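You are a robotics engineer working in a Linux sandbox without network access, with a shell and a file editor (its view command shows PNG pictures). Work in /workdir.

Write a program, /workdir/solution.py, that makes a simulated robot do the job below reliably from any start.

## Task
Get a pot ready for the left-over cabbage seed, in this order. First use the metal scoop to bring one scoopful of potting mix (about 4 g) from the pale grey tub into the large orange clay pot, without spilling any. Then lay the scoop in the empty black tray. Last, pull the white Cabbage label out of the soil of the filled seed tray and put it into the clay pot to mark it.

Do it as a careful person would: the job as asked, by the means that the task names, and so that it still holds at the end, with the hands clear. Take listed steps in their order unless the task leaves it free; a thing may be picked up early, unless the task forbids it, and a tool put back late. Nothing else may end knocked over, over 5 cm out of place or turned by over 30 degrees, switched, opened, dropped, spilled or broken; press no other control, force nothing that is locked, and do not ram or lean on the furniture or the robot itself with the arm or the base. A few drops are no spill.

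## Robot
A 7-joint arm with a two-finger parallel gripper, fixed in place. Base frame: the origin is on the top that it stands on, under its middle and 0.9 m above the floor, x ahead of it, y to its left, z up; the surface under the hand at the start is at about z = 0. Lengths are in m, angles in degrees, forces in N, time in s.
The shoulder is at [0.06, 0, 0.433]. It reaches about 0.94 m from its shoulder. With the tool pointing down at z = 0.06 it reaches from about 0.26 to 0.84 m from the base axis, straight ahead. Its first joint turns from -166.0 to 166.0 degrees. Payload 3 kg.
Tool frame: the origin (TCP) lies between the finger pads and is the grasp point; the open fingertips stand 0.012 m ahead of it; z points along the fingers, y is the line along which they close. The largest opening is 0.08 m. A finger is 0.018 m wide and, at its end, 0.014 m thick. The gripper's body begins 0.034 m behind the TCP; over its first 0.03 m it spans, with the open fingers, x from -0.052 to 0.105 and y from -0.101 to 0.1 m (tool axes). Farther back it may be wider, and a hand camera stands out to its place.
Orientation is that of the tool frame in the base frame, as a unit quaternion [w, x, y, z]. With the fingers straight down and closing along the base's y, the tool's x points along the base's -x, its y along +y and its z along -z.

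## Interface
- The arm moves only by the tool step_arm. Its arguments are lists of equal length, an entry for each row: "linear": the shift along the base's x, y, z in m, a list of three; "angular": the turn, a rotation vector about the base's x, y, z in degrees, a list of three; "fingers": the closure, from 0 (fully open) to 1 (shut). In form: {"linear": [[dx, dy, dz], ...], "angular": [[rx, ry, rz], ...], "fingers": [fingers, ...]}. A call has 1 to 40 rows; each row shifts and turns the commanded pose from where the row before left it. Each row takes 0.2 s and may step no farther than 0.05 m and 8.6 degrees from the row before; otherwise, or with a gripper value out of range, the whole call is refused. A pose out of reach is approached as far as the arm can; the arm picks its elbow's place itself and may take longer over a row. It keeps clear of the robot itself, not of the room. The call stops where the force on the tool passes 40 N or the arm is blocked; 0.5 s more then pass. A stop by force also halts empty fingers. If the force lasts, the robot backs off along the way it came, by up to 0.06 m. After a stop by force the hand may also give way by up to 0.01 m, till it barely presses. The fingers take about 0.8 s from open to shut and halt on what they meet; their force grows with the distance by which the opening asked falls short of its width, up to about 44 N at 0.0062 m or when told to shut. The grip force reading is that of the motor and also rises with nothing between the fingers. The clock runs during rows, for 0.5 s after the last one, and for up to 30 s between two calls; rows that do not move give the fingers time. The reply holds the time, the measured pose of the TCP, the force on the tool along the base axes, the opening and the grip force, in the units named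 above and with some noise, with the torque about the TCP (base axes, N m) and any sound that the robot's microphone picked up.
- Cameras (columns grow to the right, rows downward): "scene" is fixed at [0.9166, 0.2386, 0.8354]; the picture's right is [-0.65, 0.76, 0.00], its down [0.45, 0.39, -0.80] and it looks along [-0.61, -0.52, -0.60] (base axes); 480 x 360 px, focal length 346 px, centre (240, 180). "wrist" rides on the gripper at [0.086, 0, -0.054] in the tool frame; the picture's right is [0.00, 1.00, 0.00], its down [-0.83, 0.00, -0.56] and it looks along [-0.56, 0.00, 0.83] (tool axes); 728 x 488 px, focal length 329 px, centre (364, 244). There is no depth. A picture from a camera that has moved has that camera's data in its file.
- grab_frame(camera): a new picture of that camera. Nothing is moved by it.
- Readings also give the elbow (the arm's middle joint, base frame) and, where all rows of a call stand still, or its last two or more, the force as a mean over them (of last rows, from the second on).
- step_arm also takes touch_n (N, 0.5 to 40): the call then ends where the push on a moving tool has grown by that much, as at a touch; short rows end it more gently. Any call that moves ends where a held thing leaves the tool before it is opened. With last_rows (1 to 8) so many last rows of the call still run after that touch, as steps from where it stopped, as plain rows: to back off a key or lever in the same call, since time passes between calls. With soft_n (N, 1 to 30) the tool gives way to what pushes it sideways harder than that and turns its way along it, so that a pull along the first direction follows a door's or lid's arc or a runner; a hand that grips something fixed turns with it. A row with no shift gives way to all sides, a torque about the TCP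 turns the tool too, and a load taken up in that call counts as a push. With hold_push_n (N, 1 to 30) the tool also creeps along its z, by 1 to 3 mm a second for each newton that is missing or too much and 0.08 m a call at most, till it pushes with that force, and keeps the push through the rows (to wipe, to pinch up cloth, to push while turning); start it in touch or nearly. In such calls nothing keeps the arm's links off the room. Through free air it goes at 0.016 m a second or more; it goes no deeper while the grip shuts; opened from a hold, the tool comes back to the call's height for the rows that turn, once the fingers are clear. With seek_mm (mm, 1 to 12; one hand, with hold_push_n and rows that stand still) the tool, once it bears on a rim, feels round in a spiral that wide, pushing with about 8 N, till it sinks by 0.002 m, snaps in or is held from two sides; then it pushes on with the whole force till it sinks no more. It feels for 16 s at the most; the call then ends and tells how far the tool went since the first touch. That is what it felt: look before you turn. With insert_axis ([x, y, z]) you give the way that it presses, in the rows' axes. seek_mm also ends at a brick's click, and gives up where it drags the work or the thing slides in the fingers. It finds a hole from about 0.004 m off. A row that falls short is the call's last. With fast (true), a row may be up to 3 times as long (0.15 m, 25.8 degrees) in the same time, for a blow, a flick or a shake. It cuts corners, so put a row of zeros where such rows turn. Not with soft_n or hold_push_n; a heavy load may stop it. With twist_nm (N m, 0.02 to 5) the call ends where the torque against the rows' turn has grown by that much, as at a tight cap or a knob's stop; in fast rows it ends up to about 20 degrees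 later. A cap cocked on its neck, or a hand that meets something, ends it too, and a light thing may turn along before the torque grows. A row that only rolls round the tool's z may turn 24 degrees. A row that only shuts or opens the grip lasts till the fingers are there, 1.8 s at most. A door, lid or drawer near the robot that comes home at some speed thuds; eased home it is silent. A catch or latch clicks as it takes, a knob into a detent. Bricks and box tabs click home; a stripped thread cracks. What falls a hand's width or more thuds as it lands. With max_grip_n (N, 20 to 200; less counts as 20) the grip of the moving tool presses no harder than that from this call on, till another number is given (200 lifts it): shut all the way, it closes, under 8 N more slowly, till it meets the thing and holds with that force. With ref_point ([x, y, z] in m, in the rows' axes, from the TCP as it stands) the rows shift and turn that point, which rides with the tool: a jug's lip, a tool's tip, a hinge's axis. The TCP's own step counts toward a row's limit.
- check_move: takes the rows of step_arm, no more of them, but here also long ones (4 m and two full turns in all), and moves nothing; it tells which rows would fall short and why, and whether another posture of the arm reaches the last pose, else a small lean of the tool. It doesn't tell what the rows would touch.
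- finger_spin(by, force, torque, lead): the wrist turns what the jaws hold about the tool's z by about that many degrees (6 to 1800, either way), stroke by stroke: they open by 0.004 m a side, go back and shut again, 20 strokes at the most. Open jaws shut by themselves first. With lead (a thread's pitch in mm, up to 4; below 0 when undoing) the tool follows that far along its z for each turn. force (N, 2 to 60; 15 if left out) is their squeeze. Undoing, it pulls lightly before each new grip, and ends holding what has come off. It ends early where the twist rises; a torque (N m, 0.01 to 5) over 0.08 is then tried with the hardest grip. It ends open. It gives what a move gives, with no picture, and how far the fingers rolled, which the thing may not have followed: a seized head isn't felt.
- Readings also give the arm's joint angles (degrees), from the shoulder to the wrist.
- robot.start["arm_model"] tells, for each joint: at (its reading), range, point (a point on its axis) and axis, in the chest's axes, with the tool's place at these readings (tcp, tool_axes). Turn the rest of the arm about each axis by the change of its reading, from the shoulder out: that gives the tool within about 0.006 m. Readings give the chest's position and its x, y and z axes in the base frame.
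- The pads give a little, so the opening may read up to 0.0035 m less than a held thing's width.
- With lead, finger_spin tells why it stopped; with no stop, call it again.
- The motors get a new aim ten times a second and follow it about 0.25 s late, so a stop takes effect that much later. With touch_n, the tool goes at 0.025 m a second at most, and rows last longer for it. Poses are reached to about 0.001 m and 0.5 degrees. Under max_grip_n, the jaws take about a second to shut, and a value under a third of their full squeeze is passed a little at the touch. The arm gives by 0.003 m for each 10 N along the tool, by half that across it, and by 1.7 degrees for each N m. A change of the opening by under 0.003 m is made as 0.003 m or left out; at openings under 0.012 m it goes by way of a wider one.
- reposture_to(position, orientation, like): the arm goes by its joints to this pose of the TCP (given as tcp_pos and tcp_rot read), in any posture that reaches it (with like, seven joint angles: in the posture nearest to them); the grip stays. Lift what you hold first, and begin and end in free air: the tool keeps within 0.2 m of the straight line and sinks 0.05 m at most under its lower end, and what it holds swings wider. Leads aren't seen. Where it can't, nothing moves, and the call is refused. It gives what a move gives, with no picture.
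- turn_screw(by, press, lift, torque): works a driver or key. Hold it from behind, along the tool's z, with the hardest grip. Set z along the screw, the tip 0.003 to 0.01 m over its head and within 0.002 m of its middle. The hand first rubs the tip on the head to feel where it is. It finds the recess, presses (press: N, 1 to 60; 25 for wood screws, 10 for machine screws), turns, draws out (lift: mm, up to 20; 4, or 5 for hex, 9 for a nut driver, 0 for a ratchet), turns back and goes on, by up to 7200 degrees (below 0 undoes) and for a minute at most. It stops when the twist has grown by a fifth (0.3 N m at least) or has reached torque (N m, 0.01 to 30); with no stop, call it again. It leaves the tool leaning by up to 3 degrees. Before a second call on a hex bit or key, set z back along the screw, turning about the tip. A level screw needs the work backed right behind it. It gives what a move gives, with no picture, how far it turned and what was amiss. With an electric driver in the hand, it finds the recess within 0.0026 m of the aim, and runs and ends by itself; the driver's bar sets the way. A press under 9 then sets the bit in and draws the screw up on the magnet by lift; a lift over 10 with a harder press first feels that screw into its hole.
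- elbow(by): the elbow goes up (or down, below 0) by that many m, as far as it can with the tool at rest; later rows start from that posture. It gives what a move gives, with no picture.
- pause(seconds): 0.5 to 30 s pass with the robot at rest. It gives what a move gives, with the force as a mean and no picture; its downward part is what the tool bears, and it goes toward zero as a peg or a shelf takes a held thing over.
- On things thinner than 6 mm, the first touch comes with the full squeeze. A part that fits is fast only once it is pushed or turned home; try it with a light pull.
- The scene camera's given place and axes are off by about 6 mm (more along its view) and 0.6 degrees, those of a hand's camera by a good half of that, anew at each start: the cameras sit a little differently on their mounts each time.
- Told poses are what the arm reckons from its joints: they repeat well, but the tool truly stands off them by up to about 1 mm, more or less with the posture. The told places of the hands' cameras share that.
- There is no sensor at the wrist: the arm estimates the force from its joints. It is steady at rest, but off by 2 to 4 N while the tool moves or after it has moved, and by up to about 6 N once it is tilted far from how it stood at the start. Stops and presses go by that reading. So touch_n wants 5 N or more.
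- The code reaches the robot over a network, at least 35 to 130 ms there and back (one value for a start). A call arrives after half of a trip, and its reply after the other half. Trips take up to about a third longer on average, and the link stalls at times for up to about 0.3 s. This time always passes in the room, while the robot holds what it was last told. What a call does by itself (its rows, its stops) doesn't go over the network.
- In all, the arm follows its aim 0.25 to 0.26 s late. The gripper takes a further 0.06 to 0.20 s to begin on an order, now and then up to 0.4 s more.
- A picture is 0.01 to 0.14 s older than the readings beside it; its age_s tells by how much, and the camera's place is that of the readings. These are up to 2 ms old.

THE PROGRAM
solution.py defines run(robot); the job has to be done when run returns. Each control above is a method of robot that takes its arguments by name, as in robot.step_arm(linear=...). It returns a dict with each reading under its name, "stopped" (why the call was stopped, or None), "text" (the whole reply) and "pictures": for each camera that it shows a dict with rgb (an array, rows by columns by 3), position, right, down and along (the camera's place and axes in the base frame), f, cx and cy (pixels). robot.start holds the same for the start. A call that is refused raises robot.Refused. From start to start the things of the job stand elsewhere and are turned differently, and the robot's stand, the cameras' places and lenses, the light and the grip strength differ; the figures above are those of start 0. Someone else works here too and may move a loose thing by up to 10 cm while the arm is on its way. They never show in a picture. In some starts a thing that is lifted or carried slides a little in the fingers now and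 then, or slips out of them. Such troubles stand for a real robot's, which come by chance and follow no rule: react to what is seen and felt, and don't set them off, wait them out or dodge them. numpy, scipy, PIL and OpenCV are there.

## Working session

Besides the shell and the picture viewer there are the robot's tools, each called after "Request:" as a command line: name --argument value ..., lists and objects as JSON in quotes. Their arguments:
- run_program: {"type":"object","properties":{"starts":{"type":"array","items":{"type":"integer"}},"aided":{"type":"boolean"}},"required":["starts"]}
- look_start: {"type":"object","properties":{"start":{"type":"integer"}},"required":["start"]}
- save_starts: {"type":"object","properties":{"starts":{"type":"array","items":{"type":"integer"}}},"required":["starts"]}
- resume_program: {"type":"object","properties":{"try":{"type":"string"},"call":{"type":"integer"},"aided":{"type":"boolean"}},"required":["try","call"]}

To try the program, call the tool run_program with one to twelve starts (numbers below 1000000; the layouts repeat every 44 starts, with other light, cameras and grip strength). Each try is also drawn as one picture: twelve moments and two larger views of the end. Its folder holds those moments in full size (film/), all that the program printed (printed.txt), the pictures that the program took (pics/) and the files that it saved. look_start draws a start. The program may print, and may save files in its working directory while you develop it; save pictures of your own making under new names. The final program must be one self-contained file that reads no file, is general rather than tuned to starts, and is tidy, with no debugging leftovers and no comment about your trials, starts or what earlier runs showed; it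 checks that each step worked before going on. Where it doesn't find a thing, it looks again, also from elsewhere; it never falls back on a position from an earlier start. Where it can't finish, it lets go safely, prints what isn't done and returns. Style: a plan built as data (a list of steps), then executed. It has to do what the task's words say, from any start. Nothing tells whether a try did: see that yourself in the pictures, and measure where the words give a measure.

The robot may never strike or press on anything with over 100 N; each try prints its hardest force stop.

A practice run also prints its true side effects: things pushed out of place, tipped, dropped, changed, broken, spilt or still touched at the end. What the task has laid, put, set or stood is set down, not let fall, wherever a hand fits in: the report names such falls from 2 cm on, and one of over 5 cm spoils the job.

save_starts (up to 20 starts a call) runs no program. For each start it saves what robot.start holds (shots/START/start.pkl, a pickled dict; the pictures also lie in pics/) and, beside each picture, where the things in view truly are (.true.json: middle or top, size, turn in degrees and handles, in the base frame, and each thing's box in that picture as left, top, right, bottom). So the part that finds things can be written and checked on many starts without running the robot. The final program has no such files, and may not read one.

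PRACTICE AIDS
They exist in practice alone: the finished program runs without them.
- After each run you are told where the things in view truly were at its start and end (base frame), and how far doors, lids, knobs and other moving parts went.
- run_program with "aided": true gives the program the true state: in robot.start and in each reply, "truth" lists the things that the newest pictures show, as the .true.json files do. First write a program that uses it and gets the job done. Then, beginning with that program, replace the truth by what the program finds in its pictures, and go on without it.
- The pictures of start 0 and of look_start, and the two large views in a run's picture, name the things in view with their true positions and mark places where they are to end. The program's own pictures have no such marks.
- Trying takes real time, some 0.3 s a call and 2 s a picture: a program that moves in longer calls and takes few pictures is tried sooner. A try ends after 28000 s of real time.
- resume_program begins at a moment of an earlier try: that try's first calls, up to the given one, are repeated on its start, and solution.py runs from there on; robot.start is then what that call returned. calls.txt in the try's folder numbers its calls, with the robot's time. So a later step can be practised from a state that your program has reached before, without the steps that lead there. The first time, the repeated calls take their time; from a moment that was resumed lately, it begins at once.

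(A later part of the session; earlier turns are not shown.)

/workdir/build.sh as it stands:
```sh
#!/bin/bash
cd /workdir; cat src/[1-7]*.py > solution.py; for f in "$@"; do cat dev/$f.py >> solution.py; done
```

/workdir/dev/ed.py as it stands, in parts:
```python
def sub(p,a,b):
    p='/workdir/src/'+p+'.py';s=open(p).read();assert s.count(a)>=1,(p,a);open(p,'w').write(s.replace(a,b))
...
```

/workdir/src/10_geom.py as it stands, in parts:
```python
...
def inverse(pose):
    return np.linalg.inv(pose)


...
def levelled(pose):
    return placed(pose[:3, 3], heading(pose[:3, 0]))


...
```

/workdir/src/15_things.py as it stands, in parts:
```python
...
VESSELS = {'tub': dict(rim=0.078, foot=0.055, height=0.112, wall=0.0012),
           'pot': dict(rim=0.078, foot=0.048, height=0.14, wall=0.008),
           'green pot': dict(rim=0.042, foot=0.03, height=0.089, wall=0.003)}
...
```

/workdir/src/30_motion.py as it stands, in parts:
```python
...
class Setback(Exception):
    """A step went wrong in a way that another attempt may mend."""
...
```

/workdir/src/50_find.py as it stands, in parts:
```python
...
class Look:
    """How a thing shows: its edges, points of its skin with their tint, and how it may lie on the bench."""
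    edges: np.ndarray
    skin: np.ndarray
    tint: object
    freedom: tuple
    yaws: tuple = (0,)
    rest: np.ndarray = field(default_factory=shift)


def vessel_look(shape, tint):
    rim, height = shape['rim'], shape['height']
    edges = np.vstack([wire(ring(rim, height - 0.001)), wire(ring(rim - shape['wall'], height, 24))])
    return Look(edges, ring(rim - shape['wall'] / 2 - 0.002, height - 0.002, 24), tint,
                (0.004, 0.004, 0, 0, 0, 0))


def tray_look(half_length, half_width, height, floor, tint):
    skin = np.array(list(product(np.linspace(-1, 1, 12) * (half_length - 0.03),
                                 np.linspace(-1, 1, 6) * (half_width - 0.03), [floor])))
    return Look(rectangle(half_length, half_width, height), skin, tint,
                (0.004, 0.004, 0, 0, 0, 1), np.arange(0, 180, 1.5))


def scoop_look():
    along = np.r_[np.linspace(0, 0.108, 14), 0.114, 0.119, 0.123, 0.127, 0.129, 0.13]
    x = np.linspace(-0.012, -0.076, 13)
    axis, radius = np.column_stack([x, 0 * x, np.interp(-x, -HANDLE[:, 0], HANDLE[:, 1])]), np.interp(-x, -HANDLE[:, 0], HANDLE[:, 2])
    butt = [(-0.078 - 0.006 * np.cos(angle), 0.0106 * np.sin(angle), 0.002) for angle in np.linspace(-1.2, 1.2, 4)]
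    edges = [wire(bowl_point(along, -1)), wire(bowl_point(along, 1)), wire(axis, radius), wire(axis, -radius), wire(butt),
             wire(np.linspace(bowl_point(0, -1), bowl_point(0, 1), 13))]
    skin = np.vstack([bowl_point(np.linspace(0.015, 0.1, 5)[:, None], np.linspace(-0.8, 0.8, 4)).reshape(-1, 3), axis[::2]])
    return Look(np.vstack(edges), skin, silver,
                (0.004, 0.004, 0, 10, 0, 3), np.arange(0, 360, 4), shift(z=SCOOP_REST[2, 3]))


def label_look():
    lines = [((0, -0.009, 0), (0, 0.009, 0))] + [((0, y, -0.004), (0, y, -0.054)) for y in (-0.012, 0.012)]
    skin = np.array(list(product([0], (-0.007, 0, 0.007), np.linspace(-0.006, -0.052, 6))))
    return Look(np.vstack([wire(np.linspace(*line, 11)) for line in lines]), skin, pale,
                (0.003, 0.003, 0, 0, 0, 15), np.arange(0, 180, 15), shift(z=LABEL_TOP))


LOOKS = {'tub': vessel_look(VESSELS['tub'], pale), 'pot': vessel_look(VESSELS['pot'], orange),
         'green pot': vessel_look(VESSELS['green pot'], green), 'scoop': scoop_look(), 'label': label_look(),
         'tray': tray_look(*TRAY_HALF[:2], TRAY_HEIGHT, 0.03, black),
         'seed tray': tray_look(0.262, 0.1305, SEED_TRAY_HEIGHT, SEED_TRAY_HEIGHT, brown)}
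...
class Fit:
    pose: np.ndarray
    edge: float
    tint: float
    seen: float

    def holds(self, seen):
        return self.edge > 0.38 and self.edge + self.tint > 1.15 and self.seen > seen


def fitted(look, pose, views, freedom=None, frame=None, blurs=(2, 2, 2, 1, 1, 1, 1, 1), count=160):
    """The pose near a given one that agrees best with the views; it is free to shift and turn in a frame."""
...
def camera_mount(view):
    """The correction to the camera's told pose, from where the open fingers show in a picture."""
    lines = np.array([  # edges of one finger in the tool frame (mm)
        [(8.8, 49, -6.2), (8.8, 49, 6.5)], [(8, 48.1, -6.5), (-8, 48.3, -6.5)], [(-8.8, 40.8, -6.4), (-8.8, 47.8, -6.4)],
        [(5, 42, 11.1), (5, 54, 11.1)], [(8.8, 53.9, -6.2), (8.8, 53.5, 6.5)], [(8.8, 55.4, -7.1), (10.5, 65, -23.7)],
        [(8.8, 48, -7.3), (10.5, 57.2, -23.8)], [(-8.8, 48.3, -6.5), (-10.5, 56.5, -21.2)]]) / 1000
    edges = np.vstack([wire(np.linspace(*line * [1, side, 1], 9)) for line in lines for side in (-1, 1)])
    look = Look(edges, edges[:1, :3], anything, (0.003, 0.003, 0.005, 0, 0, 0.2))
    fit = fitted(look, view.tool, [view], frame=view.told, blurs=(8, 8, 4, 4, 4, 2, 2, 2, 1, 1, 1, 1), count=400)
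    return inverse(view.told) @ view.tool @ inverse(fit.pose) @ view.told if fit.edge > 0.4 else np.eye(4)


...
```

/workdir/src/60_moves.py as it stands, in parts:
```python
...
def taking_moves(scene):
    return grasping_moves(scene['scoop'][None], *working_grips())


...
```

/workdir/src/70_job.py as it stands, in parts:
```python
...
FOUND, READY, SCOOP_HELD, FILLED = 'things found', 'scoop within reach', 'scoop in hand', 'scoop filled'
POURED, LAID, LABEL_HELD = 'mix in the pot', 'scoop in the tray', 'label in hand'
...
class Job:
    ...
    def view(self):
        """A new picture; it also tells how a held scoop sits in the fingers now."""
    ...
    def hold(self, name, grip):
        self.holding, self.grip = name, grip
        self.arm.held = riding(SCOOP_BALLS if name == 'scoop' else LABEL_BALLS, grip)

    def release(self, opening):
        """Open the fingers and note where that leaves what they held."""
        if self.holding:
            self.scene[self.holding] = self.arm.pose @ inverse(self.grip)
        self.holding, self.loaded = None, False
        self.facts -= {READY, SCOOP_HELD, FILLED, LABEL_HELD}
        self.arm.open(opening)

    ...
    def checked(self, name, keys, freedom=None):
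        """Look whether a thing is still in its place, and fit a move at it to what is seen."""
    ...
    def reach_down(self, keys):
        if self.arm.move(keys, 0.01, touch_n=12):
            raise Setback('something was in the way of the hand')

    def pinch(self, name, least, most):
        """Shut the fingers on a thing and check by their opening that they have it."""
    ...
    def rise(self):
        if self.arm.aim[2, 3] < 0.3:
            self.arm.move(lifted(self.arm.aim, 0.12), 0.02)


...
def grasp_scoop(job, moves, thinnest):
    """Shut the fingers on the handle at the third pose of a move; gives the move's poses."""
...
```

```bash
cd /workdir && cat src/70_job.py; cat dev/trace.py; cat dev/lg.sh; cat dev/ed.py
```

```text
# ---------------------------------------------------------------- what the robot knows of the job

FOUND, READY, SCOOP_HELD, FILLED = 'things found', 'scoop within reach', 'scoop in hand', 'scoop filled'
POURED, LAID, LABEL_HELD = 'mix in the pot', 'scoop in the tray', 'label in hand'
MARKED, CLEAR = 'label in the pot', 'hand clear'
SCOOPFUL = 4.1
SURVEY = [(0, 0.55), (30, 0.62), (0, 0.27), (-30, 0.62), (50, 0.27), (-50, 0.27), (75, 0.55), (-75, 0.55),
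          (115, 0.45), (-115, 0.45)]  # bearing from the tub and distance of the spots to look at


class Job:
    """The arm, the places of the things, and what is done so far."""

    def __init__(self, robot):
        self.robot, self.arm = robot, Arm(robot)
        picture = self.picture()
        self.white = white_of(picture)
        self.mount = camera_mount(View(picture, self.white, np.eye(4)))
        self.scene, self.facts = {}, set()
        self.holding, self.grip, self.taken_at, self.loaded = None, np.eye(4), None, False
        self.lip_height, self.digs = 0.024, 0

    def picture(self):
        return self.robot.grab_frame(camera='wrist')['pictures']['wrist']

    def view(self):
        """A new picture; it also tells how a held scoop sits in the fingers now."""
        self.arm.wait(0.5)
        view = View(self.picture(), self.white, self.mount).hide_robot(self.arm.opening)
        if SCOOP_HELD in self.facts:
            fit = scoop_in_hand(view, self.grip)
            if fit.edge > 0.45:
                self.hold('scoop', inverse(fit.pose) @ view.tool)
            scoop = view.tool @ inverse(self.grip)
            view.hide(carry(scoop, SCOOP_BALLS[:-len(HANDLE), :3]))
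            view.hide(carry(scoop, corners((-0.085, -0.011, -0.011), (0, 0.011, 0.011))))
        return view

    def load(self):
        view = self.view()
        return load_of(view, view.tool @ inverse(self.grip))

    def hold(self, name, grip):
        self.holding, self.grip = name, grip
        self.arm.held = riding(SCOOP_BALLS if name == 'scoop' else LABEL_BALLS, grip)

    def release(self, opening):
        """Open the fingers and note where that leaves what they held."""
        if self.holding:
            self.scene[self.holding] = self.arm.pose @ inverse(self.grip)
        self.holding, self.loaded = None, False
        self.facts -= {READY, SCOOP_HELD, FILLED, LABEL_HELD}
        self.arm.open(opening)

    def travel(self, moves, then=None):
        """Go to the start of the best of some moves; a loaded scoop stays level on the way."""
        if self.loaded:
            return self.arm.glide(moves, self.scene)
        return self.arm.approach(moves, self.scene, then)

    def look_at(self, target, swing, back, height):
        """A view of a point from the robot's side or swung round it, as a list; empty if it can't be had."""
        bearing = heading(target - SHOULDER) + swing
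        if SCOOP_HELD in self.facts:
            beside = shift(*target[:2]) @ shift(*unit(bearing + 90) * 0.14)
            moves = scoop_moves([[(0, max(0.28, height - 0.15), -10, 0)]], beside, self.grip)
        else:
            moves = looking_moves(target, bearing, back, height)
        try:
            self.travel(moves)
        except Unreachable:
            return []
        return [self.view()]

    def locate(self, name, views, area, reach, seen=0.6, known=None):
        fit = found(LOOKS[name], views, area, reach, known) if views else None
        if fit and fit.holds(seen):
            self.scene[name] = fit.pose
            return True
        return False

    def find(self, name):
        """Look for a thing around its last place, from one side after another."""
        last = self.scene[name][:3, 3] * [1, 1, 0]
        known = None if name == 'scoop' else self.scene[name]
        near = np.hypot(*(last - SHOULDER)[:2]) < 0.4
        height = 0.55 if 'tray' in name else 0.33
        views = []
        for swing, reach in ((0, 0.14), (80, 0.2), (-80, 0.3), (180, 0.4)):
            views += self.look_at(last, swing + 180 * near, 0.1, min(0.62, height + reach - 0.14))
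            if self.locate(name, views, shift(*last), (reach, reach), known=known):
                return views
        del self.scene[name]
        self.facts.discard(FOUND)
        raise Setback(f'the {name} is not to be seen')

    def lined_up(self, name, moves, then=None, freedom=None):
        """Go to the start of the best of some moves at a thing, and fit that move to what is seen from there."""
        return self.checked(name, moves[self.travel(moves, then)], freedom)

    def checked(self, name, keys, freedom=None):
        """Look whether a thing is still in its place, and fit a move at it to what is seen."""
        place, grip = self.scene[name], self.grip
        fit = fitted(LOOKS[name], place, [self.view()], freedom)
        if fit.holds(0.2):
            self.scene[name] = fit.pose
        elif fit.seen > 0.2:
            if name != 'label':
                self.rise()
                self.find(name)
            raise Setback(f'the {name} was not where it had been')
        adapted = self.scene[name] @ inverse(place) @ np.array(keys) @ inverse(grip) @ self.grip
        if np.linalg.norm((adapted - keys)[:, :3, 3], axis=1).max() > 0.02:
            raise Setback(f'the way to the {name} has changed')
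        return list(adapted)

    def reach_down(self, keys):
        if self.arm.move(keys, 0.01, touch_n=12):
            raise Setback('something was in the way of the hand')

    def pinch(self, name, least, most):
        """Shut the fingers on a thing and check by their opening that they have it."""
        self.arm.set_fingers(1.0)
        if not least < self.arm.opening < most:
            self.arm.open(min(0.08, self.arm.opening + 0.025))
            raise Setback(f'the fingers missed the {name}')
        self.taken_at = self.arm.aim
        self.hold(name, inverse(self.scene[name]) @ self.arm.aim)

    def set_down(self, keys, opening):
        """Lower a held thing through two poses, to the second of them slowly and by touch, and let go."""
        self.reach_down(keys[:1])
        self.arm.move(keys[1:], 0.002, touch_n=7)
        self.release(opening)

    def rise(self):
        if self.arm.aim[2, 3] < 0.3:
            self.arm.move(lifted(self.arm.aim, 0.12), 0.02)


# ---------------------------------------------------------------- the steps

def survey(job):
    """Look over the bench until all the things are found."""
    wanted = {'tub', 'pot', 'tray', 'seed tray'} | (set() if job.facts & {SCOOP_HELD, LAID} else {'scoop'})
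    views, facing = [job.view()], heading(job.arm.pose[:3, 3] - SHOULDER)
    for count, (bearing, distance) in enumerate(SURVEY):
        if 'tub' in job.scene:
            facing = heading(job.scene['tub'][:3, 3] - SHOULDER)
        spot = SHOULDER * [1, 1, 0] + unit(facing + bearing) * distance
        views += job.look_at(spot, 0, 0.07, 0.65) if distance > 0.4 else job.look_at(spot, 180, 0.13, 0.5)
        for name in sorted((wanted | {'green pot'} if count >= 3 else {'tub'}) - set(job.scene)):
            job.locate(name, views, shift(0.25), (0.8, 1.0), seen=0.8)
        if wanted <= set(job.scene):
            return
    raise Setback('not found: ' + ', '.join(sorted(wanted - set(job.scene))))


def bring_scoop_into_reach(job):
    """Move the scoop, where it lies awkwardly, until its handle can be taken from behind."""
    for moves_left in range(4, -1, -1):
        job.find('scoop')
        costs = taking_moves(job.scene).possible(job.scene, job.arm.joints, 900)[1]
        if headroom(job.scene['scoop'], job.scene) > 0.008 and (costs < 1).any():
            return
        if not moves_left:
            raise Setback('the scoop did not come into reach')
        try:
            fetch_scoop(job)
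        except Unreachable:
            draw_scoop(job)


def grasp_scoop(job, moves, thinnest):
    """Shut the fingers on the handle at the third pose of a move; gives the move's poses."""
    keys = job.lined_up('scoop', moves)
    job.arm.open(0.044)
    job.reach_down(keys[1:2])
    keys = job.checked('scoop', keys)
    job.reach_down(keys[2:3])
    job.pinch('scoop', thinnest, 0.026)
    return keys


def fetch_scoop(job):
    keys = grasp_scoop(job, fetching_moves(job.scene, job.arm.joints), 0.011)
    job.arm.move(keys[3:5], 0.025, 6)
    job.set_down(keys[5:7], 0.044)
    job.arm.move(keys[7:], 0.02)


def draw_scoop(job):
    keys = job.lined_up('scoop', drawing_moves(job.scene, job.arm.joints))
    job.arm.open(0)
    job.reach_down(keys[1:2])
    job.arm.move(lifted(keys[2], -0.006), 0.002, touch_n=6)
    press = shift(z=job.arm.pose[2, 3] - keys[2][2, 3] - 0.0005)
    job.arm.move([press @ keys[2], press @ keys[3]], 0.008)
    job.scene['scoop'] = keys[3] @ inverse(keys[2]) @ job.scene['scoop']
    job.arm.move(keys[4:], 0.02)
    job.arm.open(0.044)


def take_scoop(job):
    job.facts.discard(READY)
    keys = grasp_scoop(job, taking_moves(job.scene), 0.016)
    job.arm.move(keys[:1], 0.02)


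def fill_scoop(job):
    """Dig until the bowl holds about a scoopful; what is too much or too little goes back."""
    while job.digs < 20:
        if job.loaded:
            tip_out(job, 'tub')
        job.view()
        if not (22 < dip_of(job.grip) < 45 and -0.066 < job.grip[0, 3] < -0.035):
            put_back(job)
            raise Setback('the scoop had shifted in the fingers')
        grams = weigh(job, dig(job))
        if abs(grams - SCOOPFUL) < 0.45 + 0.05 * job.digs:
            return
        job.lip_height = np.clip(job.lip_height + np.clip((grams - SCOOPFUL) * 0.0008, -0.003, 0.003), 0.014, 0.045)
    raise Setback('no dig brought up a scoopful')


def dig(job):
    """Take up mix and hold it nose up over the tub; gives the last three poses of the way."""
    moves = scoop_moves([digging_path(job.lip_height)], job.scene['tub'], job.grip)
    keys = job.lined_up('tub', moves, then=pouring_moves(job.scene, 'pot', job.grip))
    job.arm.move(keys[1:3], 0.03)
    keys = job.checked('tub', keys)
    job.arm.move(keys[2:4], 0.015)
    job.loaded, job.digs = True, job.digs + 1
    job.arm.move(keys[4:7], 0.006, 2)
    job.arm.move(keys[7:11], 0.015, 4)
    return keys[9:]


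def weigh(job, keys):
    """Rock the bowl back, farther each time, until the mix has spread out; judge it by the area that it covers."""
    level, rest, back = keys
    loads = []
    for pose in between(rest, back, 1, 1.51)[4:]:
        job.arm.move([pose, pose, rest], 0.03)
        grams, at_lip = job.load()
        loads.append(grams)
        if at_lip < 0.08 or not 0.3 < grams / SCOOPFUL < 1.7:
            break
    job.arm.move([level], 0.02, 4)
    return np.mean(sorted(loads)[-3:])


def tip_out(job, name):
    """Empty the scoop into a vessel, with its lip below the rim."""
    keys = job.lined_up(name, pouring_moves(job.scene, name, job.grip))
    job.arm.move(keys[1:3], 0.012, 4)
    keys = job.checked(name, keys)
    job.arm.move(keys[3:5], 0.008, 3)
    job.arm.move(keys[5:6], 0.008, 6)
    job.arm.wait(0.5)
    job.arm.move([keys[6], keys[1]], 0.03)
    if job.load()[0] > 0.25:
        raise Setback('mix is left in the scoop')
    job.loaded = False


def pour_into_pot(job):
    tip_out(job, 'pot')


def lay_scoop(job):
    keys = job.lined_up('tray', laying_moves(job.scene, job.grip))
    job.reach_down(keys[1:2])
    keys = job.checked('tray', keys)
    job.set_down(keys[2:], 0.04)
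    job.arm.move(keys[:1], 0.02)
    if not job.locate('scoop', [job.view()], shift(*job.scene['scoop'][:2, 3], TRAY_FLOOR), (0.05, 0.05)):
        job.find('scoop')
    outline = carry(inverse(job.scene['tray']) @ job.scene['scoop'], SCOOP_BALLS[:, :3])
    if (np.abs(outline[:, :2]) > TRAY_HALF[:2]).any():
        raise Setback('the scoop does not lie in the tray')


def find_label(job):
    views = job.find('seed tray')
    tray = job.scene['seed tray']
    ends = carry(tray, [(x, 0, SEED_TRAY_HEIGHT) for x in (-0.17, 0.17)])
    ends = sorted(ends, key=lambda end: -np.linalg.norm(end - SHOULDER))
    for end, swing in product(ends, (-25, 25, 70)):
        views += job.look_at(end, swing, 0.2, 0.3)
        if job.locate('label', views, tray, TRAY_HALF[:2] + 0.01, seen=1.2):
            middle = job.scene['label'][:3, 3] - [0, 0, 0.025]
            close = [view for swing in (0, -45, 45) for view in job.look_at(middle, swing, 0.17, 0.17)]
            if job.locate('label', close, shift(*middle[:2]), (0.03, 0.03), seen=1.5):
                job.scene['label'] = fitted(LOOKS['label'], job.scene['label'], close,
                                            (0.002, 0.002, 0.003, 2, 2, 5), count=400).pose
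                return
    raise Setback('the label is not to be seen')


def pull_label(job):
    find_label(job)
    keys = job.lined_up('label', pulling_moves(job.scene), freedom=(0.002, 0, 0, 0, 0, 0))
    job.arm.open(0.026)
    job.reach_down(keys[1:])
    job.pinch('label', 0.0003, 0.004)
    job.arm.move(keys[:1], 0.008)
    job.arm.move(lifted(keys[0], 0.02))


def put_label_in_pot(job):
    keys = job.lined_up('pot', planting_moves(job.scene, job.grip))
    job.reach_down(keys[1:2])
    keys = job.checked('pot', keys)
    job.set_down(keys[2:], 0.014)
    job.arm.move(keys[:1], 0.02)
    job.arm.open(0.08)
    if label_shows_in(job.view(), job.scene['pot']):
        return
    for swing in (0, 90, -90):
        views = job.look_at(job.scene['pot'][:3, 3], swing, 0.1, 0.36)
        if any(label_shows_in(view, job.scene['pot']) for view in views):
            return
    raise Setback('the label does not show in the pot')


def move_clear(job):
    job.rise()


def put_back(job):
    """Set the held thing down where it was taken."""
    keys = lifted(job.taken_at, 0.13, 0.014, 0.001)
    job.travel(Moves(np.array(keys)[:, None], gap=0.001))
    job.set_down(keys[1:], job.arm.opening + 0.022)
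    job.arm.move(keys[:1], 0.02)


def let_go(job):
    """Give up with an empty hand."""
    with suppress(Setback):
        if job.loaded:
            tip_out(job, 'tub')
    with suppress(Setback):
        if job.arm.held:
            put_back(job)
    if job.arm.held:
        job.arm.move(lifted(job.arm.aim, -job.arm.aim[2, 3]), 0.002, touch_n=7)
        job.release(job.arm.opening + 0.022)
    job.rise()


# ---------------------------------------------------------------- the plan

@dataclass(frozen=True)
class Step:
    action: object
    result: str
    needless_after: tuple = ()
    attempts: int = 6


PLAN = [
    Step(survey, FOUND, (MARKED,), attempts=4),
    Step(bring_scoop_into_reach, READY, (SCOOP_HELD, LAID), attempts=12),
    Step(take_scoop, SCOOP_HELD, (LAID,), attempts=12),
    Step(fill_scoop, FILLED, (POURED,), attempts=12),
    Step(pour_into_pot, POURED),
    Step(lay_scoop, LAID),
    Step(pull_label, LABEL_HELD, (MARKED,)),
    Step(put_label_in_pot, MARKED),
    Step(move_clear, CLEAR),
]


def open_steps(job):
    return [step for step in PLAN if not job.facts & {step.result, *step.needless_after}]


def run(robot):
    job, tried = Job(robot), Counter()
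    while steps := open_steps(job):
        step = steps[0]
        if tried[step] == step.attempts:
            with suppress(Setback, robot.Refused):
                let_go(job)
            print('Not done:', ', '.join(step.result for step in steps))
            return
        tried[step] += 1
        try:
            step.action(job)
            job.facts.add(step.result)
        except (Setback, robot.Refused) as trouble:
            print(f'{step.action.__name__}: {trouble}')
            with suppress(Setback, robot.Refused):
                if job.holding and not job.arm.held:
                    job.release(0.044)
                job.rise()
    print('Done.')




# ---- dev tracing
import builtins,time,os,pickle
_log=open('log.txt','w')
def log(*a):builtins.print(*a,file=_log,flush=True)
def print(*a):
    log('!!',*a);builtins.print(*a)
def _p(P):return '[%.4f %.4f %.4f y%.1f p%.1f r%.1f]'%(*P[:3,3],heading(P[:3,0]),np.degrees(np.arcsin(-np.clip(P[2,0],-1,1))),np.degrees(np.arctan2(P[2,1],P[2,2])))
_note=Arm.note
def note(s,l):
    log('   t',l['time_s'],l['tcp_pos'],l['joint angles'],'F',l['ft_force'],'w',l['gripper_width'],l['stopped'] or '',l.get('sound',''));return _note(s,l)
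Arm.note=note
_N=[0]
_pic=Job.picture
def picture(s):
    _N[0]+=1;log('PIC',_N[0]);return _pic(s)
Job.picture=picture
def _name(l):return next((k for k,v in LOOKS.items() if v is l),'?')
def _fit(f):return '%s e%.2f t%.2f s%.2f'%(_p(f.pose),f.edge,f.tint,f.seen)
_found,_fitted,_depth=found,fitted,[0]
def found(l,*a):
    _depth[0]+=1;f=_found(l,*a);_depth[0]-=1;log(' found',_name(l),_fit(f));return f
def fitted(l,p,*a,**k):
    f=_fitted(l,p,*a,**k)
    if not _depth[0] and _name(l)!='?':log(' fitted',_name(l),_fit(f),'moved %.1f'%(1e3*np.linalg.norm((f.pose-p)[:3,3])))
    return f
_hand=scoop_in_hand
def scoop_in_hand(v,g):
    f=_hand(v,g);D=inverse(handle_grip(.05,57,0,180)@inverse(v.tool)@f.pose)
    log(' hand',_fit(f),'grip',(inverse(f.pose)@v.tool)[:3,3].round(4),'dip %.1f'%np.degrees(np.arcsin(-(inverse(f.pose)@v.tool)[2,2])));return f
_load=load_of
def load_of(v,s):
    r=_load(v,s);log(' load %.2f g lip %.2f pitch %.1f'%(*r[:2],np.degrees(np.arcsin(-s[2,0]))));return r
_shows=label_shows_in
def label_shows_in(*a):
    r=_shows(*a);log(' label shows',r);return r
def _traced(f):
    def w(job,*a):
        log('##',f.__name__,a if a and isinstance(a[0],str) else '','t',job.arm.reading['time_s'],'lip %.4f'%job.lip_height);return f(job,*a)
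    w.__name__=f.__name__;return w
fetch_scoop,draw_scoop,tip_out,dig,put_back=map(_traced,(fetch_scoop,draw_scoop,tip_out,dig,put_back))
_weigh=weigh
def weigh(job,k):
    r=_weigh(job,k);log(' WEIGHT %.2f'%r,'lip %.4f'%job.lip_height,'pic',_N[0]);builtins.print('(w %.1f h %.0f)'%(r,job.lip_height*1e3),end=' ');return r
PLAN=[replace(s,action=_traced(s.action)) for s in PLAN]
#!/bin/bash
# lg.sh run [from-pattern] : short log
sed -n "/${2:-.}/,\$p" /workdir/runs/$1/log.txt | awk '/^PIC/{p=$2;next} /^ load/{next} /^   t/{if(/stopped|left the/){sub(/\[[^]]*\] F/,"F");print substr($0,1,170)};next}{print p, substr($0,1,118)}'
def sub(p,a,b):
    p='/workdir/src/'+p+'.py';s=open(p).read();assert s.count(a)>=1,(p,a);open(p,'w').write(s.replace(a,b))
def cutout(p,a,b,new):
    p='/workdir/src/'+p+'.py';s=open(p).read();i=s.index(a);j=s.index(b,i) if b else len(s);open(p,'w').write(s[:i]+new+s[j:])
```

```bash
cd /workdir && ls runs | tail -5; ls runs/021* ; for d in runs/021*/; do echo $d; done; grep -h '^!!' runs/021*/*/log.txt 2>/dev/null | sort | uniq -c
```

```text
021_start4
021_start5
021_start6
021_start7
021_start9
runs/021_start0:
calls.txt
film
film.png
log.txt
pics
printed.txt
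solution.py

runs/021_start1:
calls.txt
film
film.png
log.txt
pics
printed.txt
solution.py

runs/021_start2:
calls.txt
film
film.png
log.txt
pics
printed.txt
solution.py

runs/021_start4:
calls.txt
film
film.png
log.txt
pics
printed.txt
solution.py

runs/021_start5:
calls.txt
film
film.png
log.txt
pics
printed.txt
solution.py

runs/021_start6:
calls.txt
film
film.png
log.txt
pics
printed.txt
solution.py

runs/021_start7:
calls.txt
film
film.png
log.txt
pics
printed.txt
solution.py

runs/021_start9:
calls.txt
film
film.png
log.txt
pics
printed.txt
solution.py
runs/021_start0/
runs/021_start1/
runs/021_start2/
runs/021_start4/
runs/021_start5/
runs/021_start6/
runs/021_start7/
runs/021_start9/
```

```bash
cd /workdir && for s in 0 1 2 4 5 6 7 9; do echo "== $s"; cat runs/021_start$s/printed.txt | cut -c1-400; done; dev/lg.sh 021_start2 | grep -n -B3 -A3 '!!' | head -70
```

```text
== 0
take_scoop: it slipped out of the fingers
(w 1.5 h 24) (w 0.5 h 22) (w 0.5 h 19) (w 1.0 h 16) (w 2.8 h 14) (w 0.9 h 14) fill_scoop: it is out of reach
fill_scoop: it is out of reach
fill_scoop: it is out of reach
fill_scoop: it is out of reach
fill_scoop: it is out of reach
fill_scoop: it is out of reach
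fill_scoop: it is out of reach
fill_scoop: it is out of reach
fill_scoop: it is out of reach
fill_scoop: it is out of reach
fill_scoop: it is out of reach
fill_scoop: it is out of reach
Not done: scoop filled, mix in the pot, scoop in the tray, label in hand, label in the pot, hand clear
== 1
(w 1.2 h 24) (w 1.2 h 22) (w 1.2 h 19) (w 3.8 h 17) pull_label: it is out of reach
Done.
== 2
fill_scoop: no way there was found for the arm
fill_scoop: no way there was found for the arm
fill_scoop: no way there was found for the arm
fill_scoop: no way there was found for the arm
fill_scoop: no way there was found for the arm
fill_scoop: no way there was found for the arm
(w 0.3 h 24) fill_scoop: it is out of reach
fill_scoop: it is out of reach
fill_scoop: the scoop had shifted in the fingers
take_scoop: the way to the scoop has changed
take_scoop: the way to the scoop has changed
(w 2.0 h 21) (w 3.0 h 19) (w 1.4 h 18) (w 2.6 h 16) fill_scoop: the scoop had shifted in the fingers
take_scoop: it slipped out of the fingers
(w 3.5 h 15) pull_label: it slipped out of the fingers
Done.
== 4
(w 2.6 h 24) (w 0.4 h 23) (w 1.0 h 20) (w 4.1 h 17) Done.
== 5
(w 2.0 h 24) fill_scoop: the scoop had shifted in the fingers
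(w 0.8 h 22) (w 1.2 h 20) (w 4.8 h 17) (w 2.5 h 18) (w 1.9 h 17) (w 2.0 h 15) (w 2.7 h 14) (w 1.1 h 14) (w 2.1 h 14) (w 2.1 h 14) (w 2.4 h 14) (w 3.6 h 14) Done.
== 6
take_scoop: the way to the scoop has changed
(w 4.4 h 24) pull_label: it is out of reach
Done.
== 7
(w 0.6 h 24) (w 1.4 h 21) (w 3.5 h 19) (w 1.2 h 19) (w 4.1 h 16) Done.
== 9
bring_scoop_into_reach: something was in the way of the hand
take_scoop: the scoop was not where it had been
bring_scoop_into_reach: the scoop was not where it had been
bring_scoop_into_reach: the scoop was not where it had been
bring_scoop_into_reach: the scoop was not where it had been
bring_scoop_into_reach: it slipped out of the fingers
bring_scoop_into_reach: the scoop is not to be seen
take_scoop: the scoop was not where it had been
take_scoop: the scoop was not where it had been
take_scoop: the scoop was not where it had been
take_scoop: the scoop was not where it had been
take_scoop: the scoop was not where it had been
Not done: scoop within reach, scoop in hand, scoop filled, mix in the pot, scoop in the tray, label in hand, label in the pot, hand clear
13-9 ## fill_scoop  t 50.0 lip 0.0240
14-10  hand [0.3421 0.2578 0.1351 y142.1 p-1.3 r-3.4] e0.66 t0.98 s0.77 grip [-0.0594 -0.0001  0.0022] dip 34.7
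15-10 ## dig  t 51.2 lip 0.0240
16:10 !! fill_scoop: no way there was found for the arm
17-10 ## fill_scoop  t 55.9 lip 0.0240
18-11  hand [0.3420 0.2572 0.2541 y142.0 p-0.5 r-1.2] e0.82 t0.98 s0.81 grip [-0.0589 -0.0001  0.0016] dip 33.8
19-11 ## dig  t 57.0 lip 0.0240
20:11 !! fill_scoop: no way there was found for the arm
21-11 ## fill_scoop  t 61.6 lip 0.0240
22-12  hand [0.3424 0.2576 0.3734 y142.2 p0.1 r-0.8] e0.91 t0.98 s0.81 grip [-0.0589  0.      0.0017] dip 33.2
23-12 ## dig  t 62.7 lip 0.0240
24:12 !! fill_scoop: no way there was found for the arm
25-12 ## fill_scoop  t 62.7 lip 0.0240
26-13  hand [0.3424 0.2576 0.3733 y142.2 p0.4 r-0.3] e0.89 t0.98 s0.81 grip [-0.0589  0.      0.0016] dip 32.9
27-13 ## dig  t 66.7 lip 0.0240
28:13 !! fill_scoop: no way there was found for the arm
29-13 ## fill_scoop  t 66.7 lip 0.0240
30-14  hand [0.3423 0.2576 0.3729 y142.3 p0.5 r-0.5] e0.89 t0.98 s0.81 grip [-0.0589  0.      0.0018] dip 32.8
31-14 ## dig  t 70.7 lip 0.0240
32:14 !! fill_scoop: no way there was found for the arm
33-14 ## fill_scoop  t 70.7 lip 0.0240
34-15  hand [0.3424 0.2575 0.3728 y142.4 p0.9 r-0.6] e0.90 t0.98 s0.81 grip [-0.0589  0.0001  0.0016] dip 32.4
35-15 ## dig  t 74.8 lip 0.0240
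36:15 !! fill_scoop: no way there was found for the arm
37-15 ## fill_scoop  t 74.8 lip 0.0240
38-16  hand [0.3424 0.2575 0.3724 y142.4 p1.1 r-0.8] e0.89 t0.98 s0.81 grip [-0.0589  0.0001  0.0017] dip 32.2
39-16 ## dig  t 78.9 lip 0.0240
--
51-22  hand [0.5724 0.2928 0.1598 y-56.1 p-7.5 r-0.7] e0.79 t0.98 s0.81 grip [-0.0587  0.      0.003 ] dip 22.4
52-23  hand [0.5727 0.2923 0.1593 y-56.1 p-7.7 r-0.9] e0.80 t0.98 s0.81 grip [-0.0591  0.0001  0.0038] dip 22.6
53-23 ## dig  t 147.8 lip 0.0210
54:23 !! fill_scoop: it is out of reach
55-23 ## fill_scoop  t 150.3 lip 0.0210
56-24  hand [0.5719 0.2930 0.2791 y-56.2 p-7.0 r-0.4] e0.83 t0.98 s0.81 grip [-0.0586 -0.0001  0.0027] dip 22.0
57-24 ## dig  t 151.4 lip 0.0210
58:24 !! fill_scoop: it is out of reach
59-24 ## fill_scoop  t 153.9 lip 0.0210
60-25  hand [0.5726 0.2933 0.3994 y-56.2 p-6.6 r-0.5] e0.78 t0.98 s0.81 grip [-0.0588 -0.      0.003 ] dip 21.7
61-25 ## put_back  t 155.0 lip 0.0210
62:25 !! fill_scoop: the scoop had shifted in the fingers
63-25 ## bring_scoop_into_reach  t 176.2 lip 0.0210
64-26  found scoop [0.3431 0.2540 0.0246 y142.5 p-0.3 r12.2] e0.82 t0.98 s1.00
65-26 ## take_scoop  t 180.1 lip 0.0210
66-27  fitted scoop [0.3423 0.2547 0.0246 y141.4 p-0.4 r0.4] e0.72 t0.98 s1.00 moved 1.1
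67:27 !! take_scoop: the way to the scoop has changed
68-27 ## bring_scoop_into_reach  t 186.2 lip 0.0210
69-28  found scoop [0.3433 0.2541 0.0246 y142.2 p-0.2 r12.3] e0.83 t0.98 s1.00
70-28 ## take_scoop  t 190.5 lip 0.0210
71-29  fitted scoop [0.3423 0.2549 0.0246 y141.4 p-0.3 r0.2] e0.73 t0.98 s1.00 moved 1.3
72:29 !! take_scoop: the way to the scoop has changed
73-29 ## bring_scoop_into_reach  t 196.6 lip 0.0210
74-30  found scoop [0.3428 0.2539 0.0246 y142.2 p-0.2 r11.0] e0.82 t0.98 s1.00
75-30 ## take_scoop  t 200.9 lip 0.0210
--
156-82  hand [0.5771 0.2943 0.1597 y-56.4 p-6.9 r-0.2] e0.85 t0.98 s0.75 grip [-0.0521 -0.0002  0.0014] dip 21.4
157-83  hand [0.5771 0.2943 0.1598 y-56.3 p-6.8 r-0.3] e0.85 t0.98 s0.75 grip [-0.052  -0.0002  0.0011] dip 21.3
158-83 ## put_back  t 489.7 lip 0.0151
159:83 !! fill_scoop: the scoop had shifted in the fingers
160-83 ## bring_scoop_into_reach  t 509.4 lip 0.0151
161-84  found scoop [0.3463 0.2535 0.0246 y142.1 p-0.0 r1.7] e0.81 t0.98 s1.00
162-84 ## take_scoop  t 513.2 lip 0.0151
163-85  fitted scoop [0.3454 0.2538 0.0246 y141.8 p-0.0 r1.8] e0.69 t0.98 s1.00 moved 0.9
164-86  fitted scoop [0.3451 0.2539 0.0246 y141.8 p-0.0 r1.6] e0.66 t0.97 s1.00 moved 0.3
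165-   t 529.4 [0.3898, 0.2219, 0.0914] F [-1.4, -0.7, -0.4] w 0.0 stopped in row 4: the held thing left the tool; the commanded pose is now the measured one 
166:86 !! take_scoop: it slipped out of the fingers
167-86 ## bring_scoop_into_reach  t 532.5 lip 0.0151
168-87  found scoop [0.3470 0.2531 0.0246 y142.9 p0.0 r1.3] e0.81 t0.98 s1.00
169-87 ## take_scoop  t 536.3 lip 0.0151
--
200-106  fitted label [0.6637 0.6351 0.1418 y13.1 p1.6 r0.3] e1.07 t0.99 s3.00 moved 0.7
```

```bash
cd /workdir && dev/lg.sh 021_start2 | sed -n '1,14p;39,53p'; grep -n '^   t' runs/021_start2/log.txt | sed -n '18,40p' | cut -c1-150; cat dev/lay.py; cat dev/exp3.py | head -60
```

```text
1 ## survey  t 0.0 lip 0.0240
3  found tub [0.6420 0.1933 0.0000 y0.0 p-0.0 r0.0] e0.83 t0.96 s1.23
6  found green pot [0.9552 0.0521 0.0000 y0.0 p-0.0 r0.0] e0.57 t0.97 s1.00
6  found pot [0.8451 0.2568 0.0000 y0.0 p-0.0 r0.0] e0.64 t0.98 s2.03
6  found scoop [0.3486 0.2490 0.0246 y141.9 p-0.2 r-9.9] e0.89 t0.92 s5.00
6  found seed tray [0.4443 0.5525 0.0000 y9.1 p-0.0 r0.0] e0.84 t0.77 s3.23
6  found tray [0.6034 -0.0592 0.0000 y0.1 p-0.0 r0.0] e1.00 t0.98 s2.83
6 ## bring_scoop_into_reach  t 17.4 lip 0.0240
7  found scoop [0.3478 0.2490 0.0246 y142.8 p0.3 r-13.1] e0.65 t0.96 s1.00
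7 ## take_scoop  t 32.2 lip 0.0240
8  fitted scoop [0.3469 0.2491 0.0246 y142.0 p0.3 r-10.9] e0.82 t0.92 s1.00 moved 0.9
9  fitted scoop [0.3469 0.2491 0.0246 y142.0 p0.3 r-10.8] e0.89 t0.89 s1.00 moved 0.0
9 ## fill_scoop  t 50.0 lip 0.0240
10  hand [0.3421 0.2578 0.1351 y142.1 p-1.3 r-3.4] e0.66 t0.98 s0.77 grip [-0.0594 -0.0001  0.0022] dip 34.7
16 ## dig  t 78.9 lip 0.0240
17  hand [0.5737 0.2063 0.1692 y-11.9 p-8.3 r0.9] e0.85 t0.98 s0.81 grip [-0.0587 -0.0001  0.0019] dip 30.5
17  fitted tub [0.6367 0.1941 0.0000 y0.0 p-0.0 r0.0] e0.79 t0.96 s0.56 moved 5.3
18  hand [0.5685 0.2071 0.2322 y-11.5 p53.7 r-0.1] e0.80 t0.98 s0.84 grip [-0.0606 -0.0002  0.0013] dip 28.7
18  fitted tub [0.6364 0.1942 0.0000 y0.0 p-0.0 r0.0] e0.73 t0.93 s0.26 moved 0.3
19  hand [0.5388 0.2128 0.2258 y-11.5 p-27.1 r-0.2] e0.83 t0.98 s0.81 grip [-0.0587 -0.0002  0.0023] dip 25.7
19  WEIGHT 0.32 lip 0.0240 pic 19
19 ## tip_out ('tub',) t 122.3 lip 0.0210
20  hand [0.5988 0.2514 0.1691 y-56.1 p-7.3 r-0.2] e0.87 t0.98 s0.81 grip [-0.0586 -0.0002  0.0024] dip 22.9
20  fitted tub [0.6372 0.1946 0.0000 y0.0 p-0.0 r0.0] e0.74 t0.96 s0.54 moved 0.9
21  hand [0.5725 0.2908 0.1792 y-56.4 p18.1 r0.8] e0.82 t0.98 s0.81 grip [-0.0586 -0.      0.0027] dip 22.8
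21  fitted tub [0.6369 0.1949 0.0000 y0.0 p-0.0 r0.0] e0.98 t0.97 s0.72 moved 0.4
22  hand [0.5724 0.2928 0.1598 y-56.1 p-7.5 r-0.7] e0.79 t0.98 s0.81 grip [-0.0587  0.      0.003 ] dip 22.4
23  hand [0.5727 0.2923 0.1593 y-56.1 p-7.7 r-0.9] e0.80 t0.98 s0.81 grip [-0.0591  0.0001  0.0038] dip 22.6
23 ## dig  t 147.8 lip 0.0210
39:   t 48.2 [0.3863, 0.2175, 0.0256] [30.4, 50.5, -12.1, 120.4, 59.2, 69.7, 4.7] F [-1.5, 0.3, 1.3] w 0.0217  
40:   t 50.0 [0.3891, 0.2211, 0.1355] [33.1, 32.8, -16.0, 129.6, 53.7, 74.2, 12.0] F [-2.6, -0.3, -3.2] w 0.0217  
42:   t 51.2 [0.3892, 0.2211, 0.1352] [33.1, 32.9, -15.9, 129.6, 53.8, 74.2, 12.0] F [-2.5, -0.3, -3.2] w 0.0217  
47:   t 55.9 [0.3888, 0.2208, 0.2552] [33.5, 14.2, -18.3, 134.9, 46.2, 80.6, 23.1] F [-1.1, -1.1, -1.5] w 0.0217  
49:   t 57.0 [0.3888, 0.2207, 0.2549] [33.5, 14.3, -18.4, 134.9, 46.2, 80.7, 23.1] F [-0.9, -0.8, -1.7] w 0.0217  
54:   t 61.6 [0.3888, 0.2214, 0.3755] [32.5, -0.9, -18.6, 133.8, 40.8, 90.1, 35.6] F [-0.9, -0.9, -3.5] w 0.0217  
56:   t 62.7 [0.3888, 0.2214, 0.375] [32.5, -0.8, -18.6, 133.8, 40.8, 90.1, 35.6] F [-0.7, -1.0, -3.3] w 0.0215  
62:   t 66.7 [0.3888, 0.2214, 0.375] [32.5, -0.8, -18.6, 133.8, 40.8, 90.1, 35.6] F [-0.7, -0.9, -3.2] w 0.0215  
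68:   t 70.7 [0.3888, 0.2213, 0.375] [32.5, -0.8, -18.6, 133.8, 40.8, 90.1, 35.6] F [-0.6, -1.0, -3.2] w 0.0215  
74:   t 74.8 [0.3888, 0.2213, 0.375] [32.5, -0.8, -18.6, 133.8, 40.8, 90.1, 35.6] F [-0.6, -1.0, -3.3] w 0.0215  
80:   t 78.9 [0.3888, 0.2213, 0.375] [32.5, -0.8, -18.6, 133.8, 40.8, 90.1, 35.6] F [-0.7, -1.0, -3.3] w 0.0215  
84:   t 90.3 [0.1007, -0.4766, 0.498] [-116.1, -28.6, 23.5, 162.7, -26.6, -20.9, 79.4] F [0.8, 0.0, -3.4] w 0.0215  
85:   t 99.1 [0.4776, -0.0962, 0.1798] [-65.1, 23.5, 58.2, 150.3, -105.8, 54.5, 5.3] F [-0.4, -0.7, -2.1] w 0.0215  
86:   t 103.3 [0.5157, 0.2189, 0.1621] [-17.4, 42.0, 50.3, 144.4, -138.3, 83.2, -27.3] F [-0.9, 0.0, -1.1] w 0.0215  
87:   t 104.6 [0.5155, 0.2186, 0.162] [-17.5, 42.0, 50.3, 144.5, -138.3, 83.1, -27.3] F [-0.9, -0.1, -1.0] w 0.0215  
91:   t 107.0 [0.5327, 0.2152, 0.2815] [-53.8, 34.7, 79.7, 133.1, -56.0, 48.1, -104.3] F [-0.6, -0.4, -0.7] w 0.0215  
92:   t 108.1 [0.5335, 0.2146, 0.2819] [-53.9, 34.7, 79.7, 133.1, -56.0, 48.2, -104.3] F [-1.1, 0.0, -1.5] w 0.0215  
96:   t 110.0 [0.5316, 0.2147, 0.2225] [-44.2, 36.9, 67.1, 133.4, -66.1, 42.0, -96.9] F [-0.7, 0.0, 0.8] w 0.0215  
97:   t 114.2 [0.5188, 0.2164, 0.2018] [-35.1, 29.9, 58.1, 138.2, -96.1, 36.0, -66.2] F [0.0, -1.3, 0.7] w 0.0215  
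98:   t 118.4 [0.4854, 0.2239, 0.2006] [1.9, 41.5, 40.8, 148.2, -136.7, 110.9, -16.9] F [-1.3, 1.3, -3.1] w 0.0215  
99:   t 119.6 [0.4854, 0.224, 0.2006] [1.8, 41.6, 41.0, 148.1, -136.8, 111.0, -16.6] F [-0.7, 1.1, -1.9] w 0.0215  
100:   t 120.7 [0.4854, 0.2239, 0.2002] [1.9, 41.7, 40.9, 148.1, -136.7, 111.1, -16.6] F [-0.9, 1.3, -1.8] w 0.0215  
104:   t 122.3 [0.4706, 0.2268, 0.1788] [-4.8, 37.7, 46.6, 149.5, -132.3, 94.4, -19.2] F [0.1, 0.0, -1.5] w 0.0215  
import json,pickle,numpy as np,glob,os
def lib(upto='99'):
    g={}
    for f in sorted(glob.glob('/workdir/src/*.py')):
        if os.path.basename(f)[:2]<=upto: exec(compile(open(f).read(),f,'exec'),g)
    return g
def layout(s,g):
    T={}
    for c in('scene','wrist'):
        for t in json.load(open(f'/workdir/shots/{s}/pics/000_{c}.true.json'))['things']: T[t['name']]=t
    return from_truth(T,g)
def from_truth(T,g):
    placed,shift=g['placed'],g['shift']
    fl=T['spare flat'];tray=placed([*fl['centre'][:2],0],fl['yaw'])
    sc=T['potting scoop']
    return dict(tub=shift(*T['potting mix tub']['centre'][:2]),pot=shift(*T['clay plant pot']['centre'][:2]),tray=tray,
      **{'seed tray':tray@placed([-.165,.612,0],9)},label=tray@placed([.0632,.6955,.142],13.8),
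      scoop=placed([*sc['centre'][:2],0],sc['yaw']+180)@shift(-.021,-.0025)@g['SCOOP_REST'])


def digging_path(height, P=42):
    return [hovering(VESSELS['tub']), (0, 0.17, 55, 0), (0, 0.06, 62, 0),
            (0.003, height, 60, 0), (0.035, height, P + 6, 0), (0.035, 0.08, P, 0),
            (0.025, 0.14, 25, 0), (0.02, 0.18, -5, 0), (0.02, 0.21, -15, 0), (0.02, 0.28, -30, 0), (0.02, 0.28, -48, 0)]


def fill_scoop(job):
    for h, P in [(.024, 42), (.020, 48), (.020, 53), (.024, 42), (.020, 48), (.020, 53), (.024, 48), (.024, 42), (.024, 48)]:
        job.view()
        moves = scoop_moves([digging_path(h, P)], job.scene['tub'], job.grip)
        keys = job.lined_up('tub', moves, then=pouring_moves(job.scene, 'pot', job.grip))
        job.arm.move(keys[1:3], 0.03)
        job.arm.move(keys[3:6], 0.006, 2)
        job.arm.move(keys[6:10], 0.015, 4)
        job.facts.add(FILLED)
        log('DIG', h, P)
        for pose in between(keys[9], keys[10], 1, 1.51)[3:]:
            job.arm.move([pose, pose, keys[9]], 0.03, 8)
            view = job.view()
            grams, at_lip = load_of(view, view.tool @ inverse(job.grip))
            pickle.dump((view.tool @ inverse(job.grip), job.white, job.mount), open('pose%03d.pkl' % _N[0], 'wb'))
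            if at_lip < 0.05:
                break
        job.arm.move(keys[8:9], 0.02, 4)
        tip_out(job, 'tub')
    job.facts.add(POURED)


PLAN = [replace(s, action=fill_scoop) if s.result == FILLED else s for s in PLAN]
```

```bash
cd /workdir/dev && cat > e1.py <<'EOF'
from ed import *
# 4: edge thresholds per look
sub('50_find','''    tint: object
    freedom: tuple
    yaws''','''    tint: object
    least_edge: float
    freedom: tuple
    yaws''')
sub('50_find','''def vessel_look(shape, tint):''','''def vessel_look(shape, tint, least_edge):''')
sub('50_find','''24), tint,
                (0.004, 0.004, 0, 0, 0, 0))''','''24), tint, least_edge,
                (0.004, 0.004, 0, 0, 0, 0))''')
sub('50_find','''skin, tint,
                (0.004, 0.004, 0, 0, 0, 1)''','''skin, tint, 0.5,
                (0.004, 0.004, 0, 0, 0, 1)''')
sub('50_find','''skin, silver,
''','''skin, silver, 0.5,
''')
sub('50_find','''skin, pale,
''','''skin, pale, 0.4,
''')
sub('50_find','''LOOKS = {'tub': vessel_look(VESSELS['tub'], pale), 'pot': vessel_look(VESSELS['pot'], orange),
         'green pot': vessel_look(VESSELS['green pot'], green), 'scoop': scoop_look(), 'label': label_look(),''',
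'''LOOKS = {'tub': vessel_look(VESSELS['tub'], pale, 0.42), 'pot': vessel_look(VESSELS['pot'], orange, 0.42),
         'green pot': vessel_look(VESSELS['green pot'], green, 0.4), 'scoop': scoop_look(), 'label': label_look(),''')
sub('50_find','''    seen: float

    def holds(self, seen):
        return self.edge > 0.38 and''','''    seen: float

    def holds(self, look, seen):
        return self.edge > look.least_edge and''')
sub('50_find','anything, (0.003, 0.003, 0.005','anything, 0.4, (0.003, 0.003, 0.005')
sub('50_find','''    return inverse(view.told) @ view.tool @ inverse(fit.pose) @ view.told if fit.edge > 0.4 else np.eye(4)''',
'''    if fit.edge < look.least_edge:
        return np.eye(4)
    return inverse(view.told) @ view.tool @ inverse(fit.pose) @ view.told''')
sub('70_job','fit and fit.holds(seen)','fit and fit.holds(LOOKS[name], seen)')
sub('70_job','fit.holds(0.2)','fit.holds(LOOKS[name], 0.2)')
# 5: levelled adaptation
sub('70_job','''        adapted = self.scene[name] @ inverse(place) @ np.array(keys)''','''        adapted = levelled(self.scene[name]) @ inverse(levelled(place)) @ np.array(keys)''')
sub('70_job','''    keys = job.checked('scoop', keys)
    job.reach_down(keys[2:3])''','''    if fitted(LOOKS['scoop'], job.scene['scoop'], [job.view()], (0.001, 0.001, 0, 6, 0, 0.5)).edge < 0.3:
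        raise Setback('the scoop was not where it had been')
    job.reach_down(keys[2:3])''')
# 3: held facts right at the pinch
sub('70_job','''        self.hold(name, inverse(self.scene[name]) @ self.arm.aim)
''','''        self.hold(name, inverse(self.scene[name]) @ self.arm.aim)
''')
sub('70_job','''    keys = grasp_scoop(job, taking_moves(job.scene), 0.016)
''','''    keys = grasp_scoop(job, taking_moves(job.scene), 0.016)
    job.facts.add(SCOOP_HELD)
''')
sub('70_job','''    job.pinch('label', 0.0003, 0.004)
''','''    job.pinch('label', 0.0003, 0.004)
    job.facts.add(LABEL_HELD)
''')
sub('70_job','''                if job.holding and not job.arm.held:
                    job.release(0.044)
                job.rise()
''','''                recover(job)
''')
sub('70_job','''def let_go(job):''','''def recover(job):
    """After a setback: be rid of a grip that is lost or serves no step, and make room."""
    if job.holding and not job.arm.held:
        job.release(0.044)
    if job.holding and not job.facts & {SCOOP_HELD, LABEL_HELD}:
        let_go(job)
    job.rise()


def let_go(job):''')
EOF
python3 e1.py && cd .. && ./build.sh && python3 -c "import solution" && grep -n "label" runs/021_start1/log.txt | head -20;  grep -n "label" runs/021_start6/log.txt | head
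```

```text
296:## pull_label  t 349.7 lip 0.0171
304: found label [0.6643 0.6364 0.1420 y-165.0 p-0.0 r0.0] e0.97 t0.99 s2.00
314: found label [0.6640 0.6360 0.1420 y8.4 p-0.0 r0.0] e0.90 t0.99 s3.00
315: fitted label [0.6640 0.6359 0.1422 y13.3 p2.5 r0.3] e1.03 t0.99 s3.00 moved 0.2
316:!! pull_label: it is out of reach
318:## pull_label  t 376.2 lip 0.0171
326: found label [0.6642 0.6367 0.1420 y-166.9 p-0.0 r0.0] e0.96 t0.98 s1.00
330: found label [0.6640 0.6368 0.1420 y-163.9 p-0.0 r0.0] e0.92 t0.99 s2.00
340: found label [0.6639 0.6360 0.1420 y8.2 p-0.0 r0.0] e0.90 t0.99 s3.00
341: fitted label [0.6639 0.6360 0.1421 y12.9 p2.5 r0.2] e1.02 t0.99 s3.00 moved 0.1
345: fitted label [0.6621 0.6356 0.1421 y12.9 p2.5 r0.2] e0.79 t0.95 s1.00 moved 1.8
351:## put_label_in_pot  t 419.0 lip 0.0171
367: label shows True
174:## pull_label  t 185.1 lip 0.0240
182: found label [0.6643 0.6367 0.1420 y-165.5 p-0.0 r0.0] e0.92 t0.98 s1.00
186: found label [0.6644 0.6369 0.1420 y-164.2 p-0.0 r0.0] e0.94 t0.99 s2.00
196: found label [0.6633 0.6360 0.1420 y13.9 p-0.0 r0.0] e0.96 t0.99 s3.00
197: fitted label [0.6640 0.6360 0.1417 y13.8 p2.0 r0.3] e1.03 t0.99 s3.00 moved 0.7
198:!! pull_label: it is out of reach
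200:## pull_label  t 215.9 lip 0.0240
208: found label [0.6639 0.6364 0.1420 y-167.5 p-0.0 r0.0] e0.92 t0.98 s1.00
212: found label [0.6641 0.6366 0.1420 y-164.1 p-0.0 r0.0] e0.95 t0.99 s2.00
222: found label [0.6634 0.6361 0.1420 y12.2 p-0.0 r0.0] e0.96 t0.99 s3.00
```

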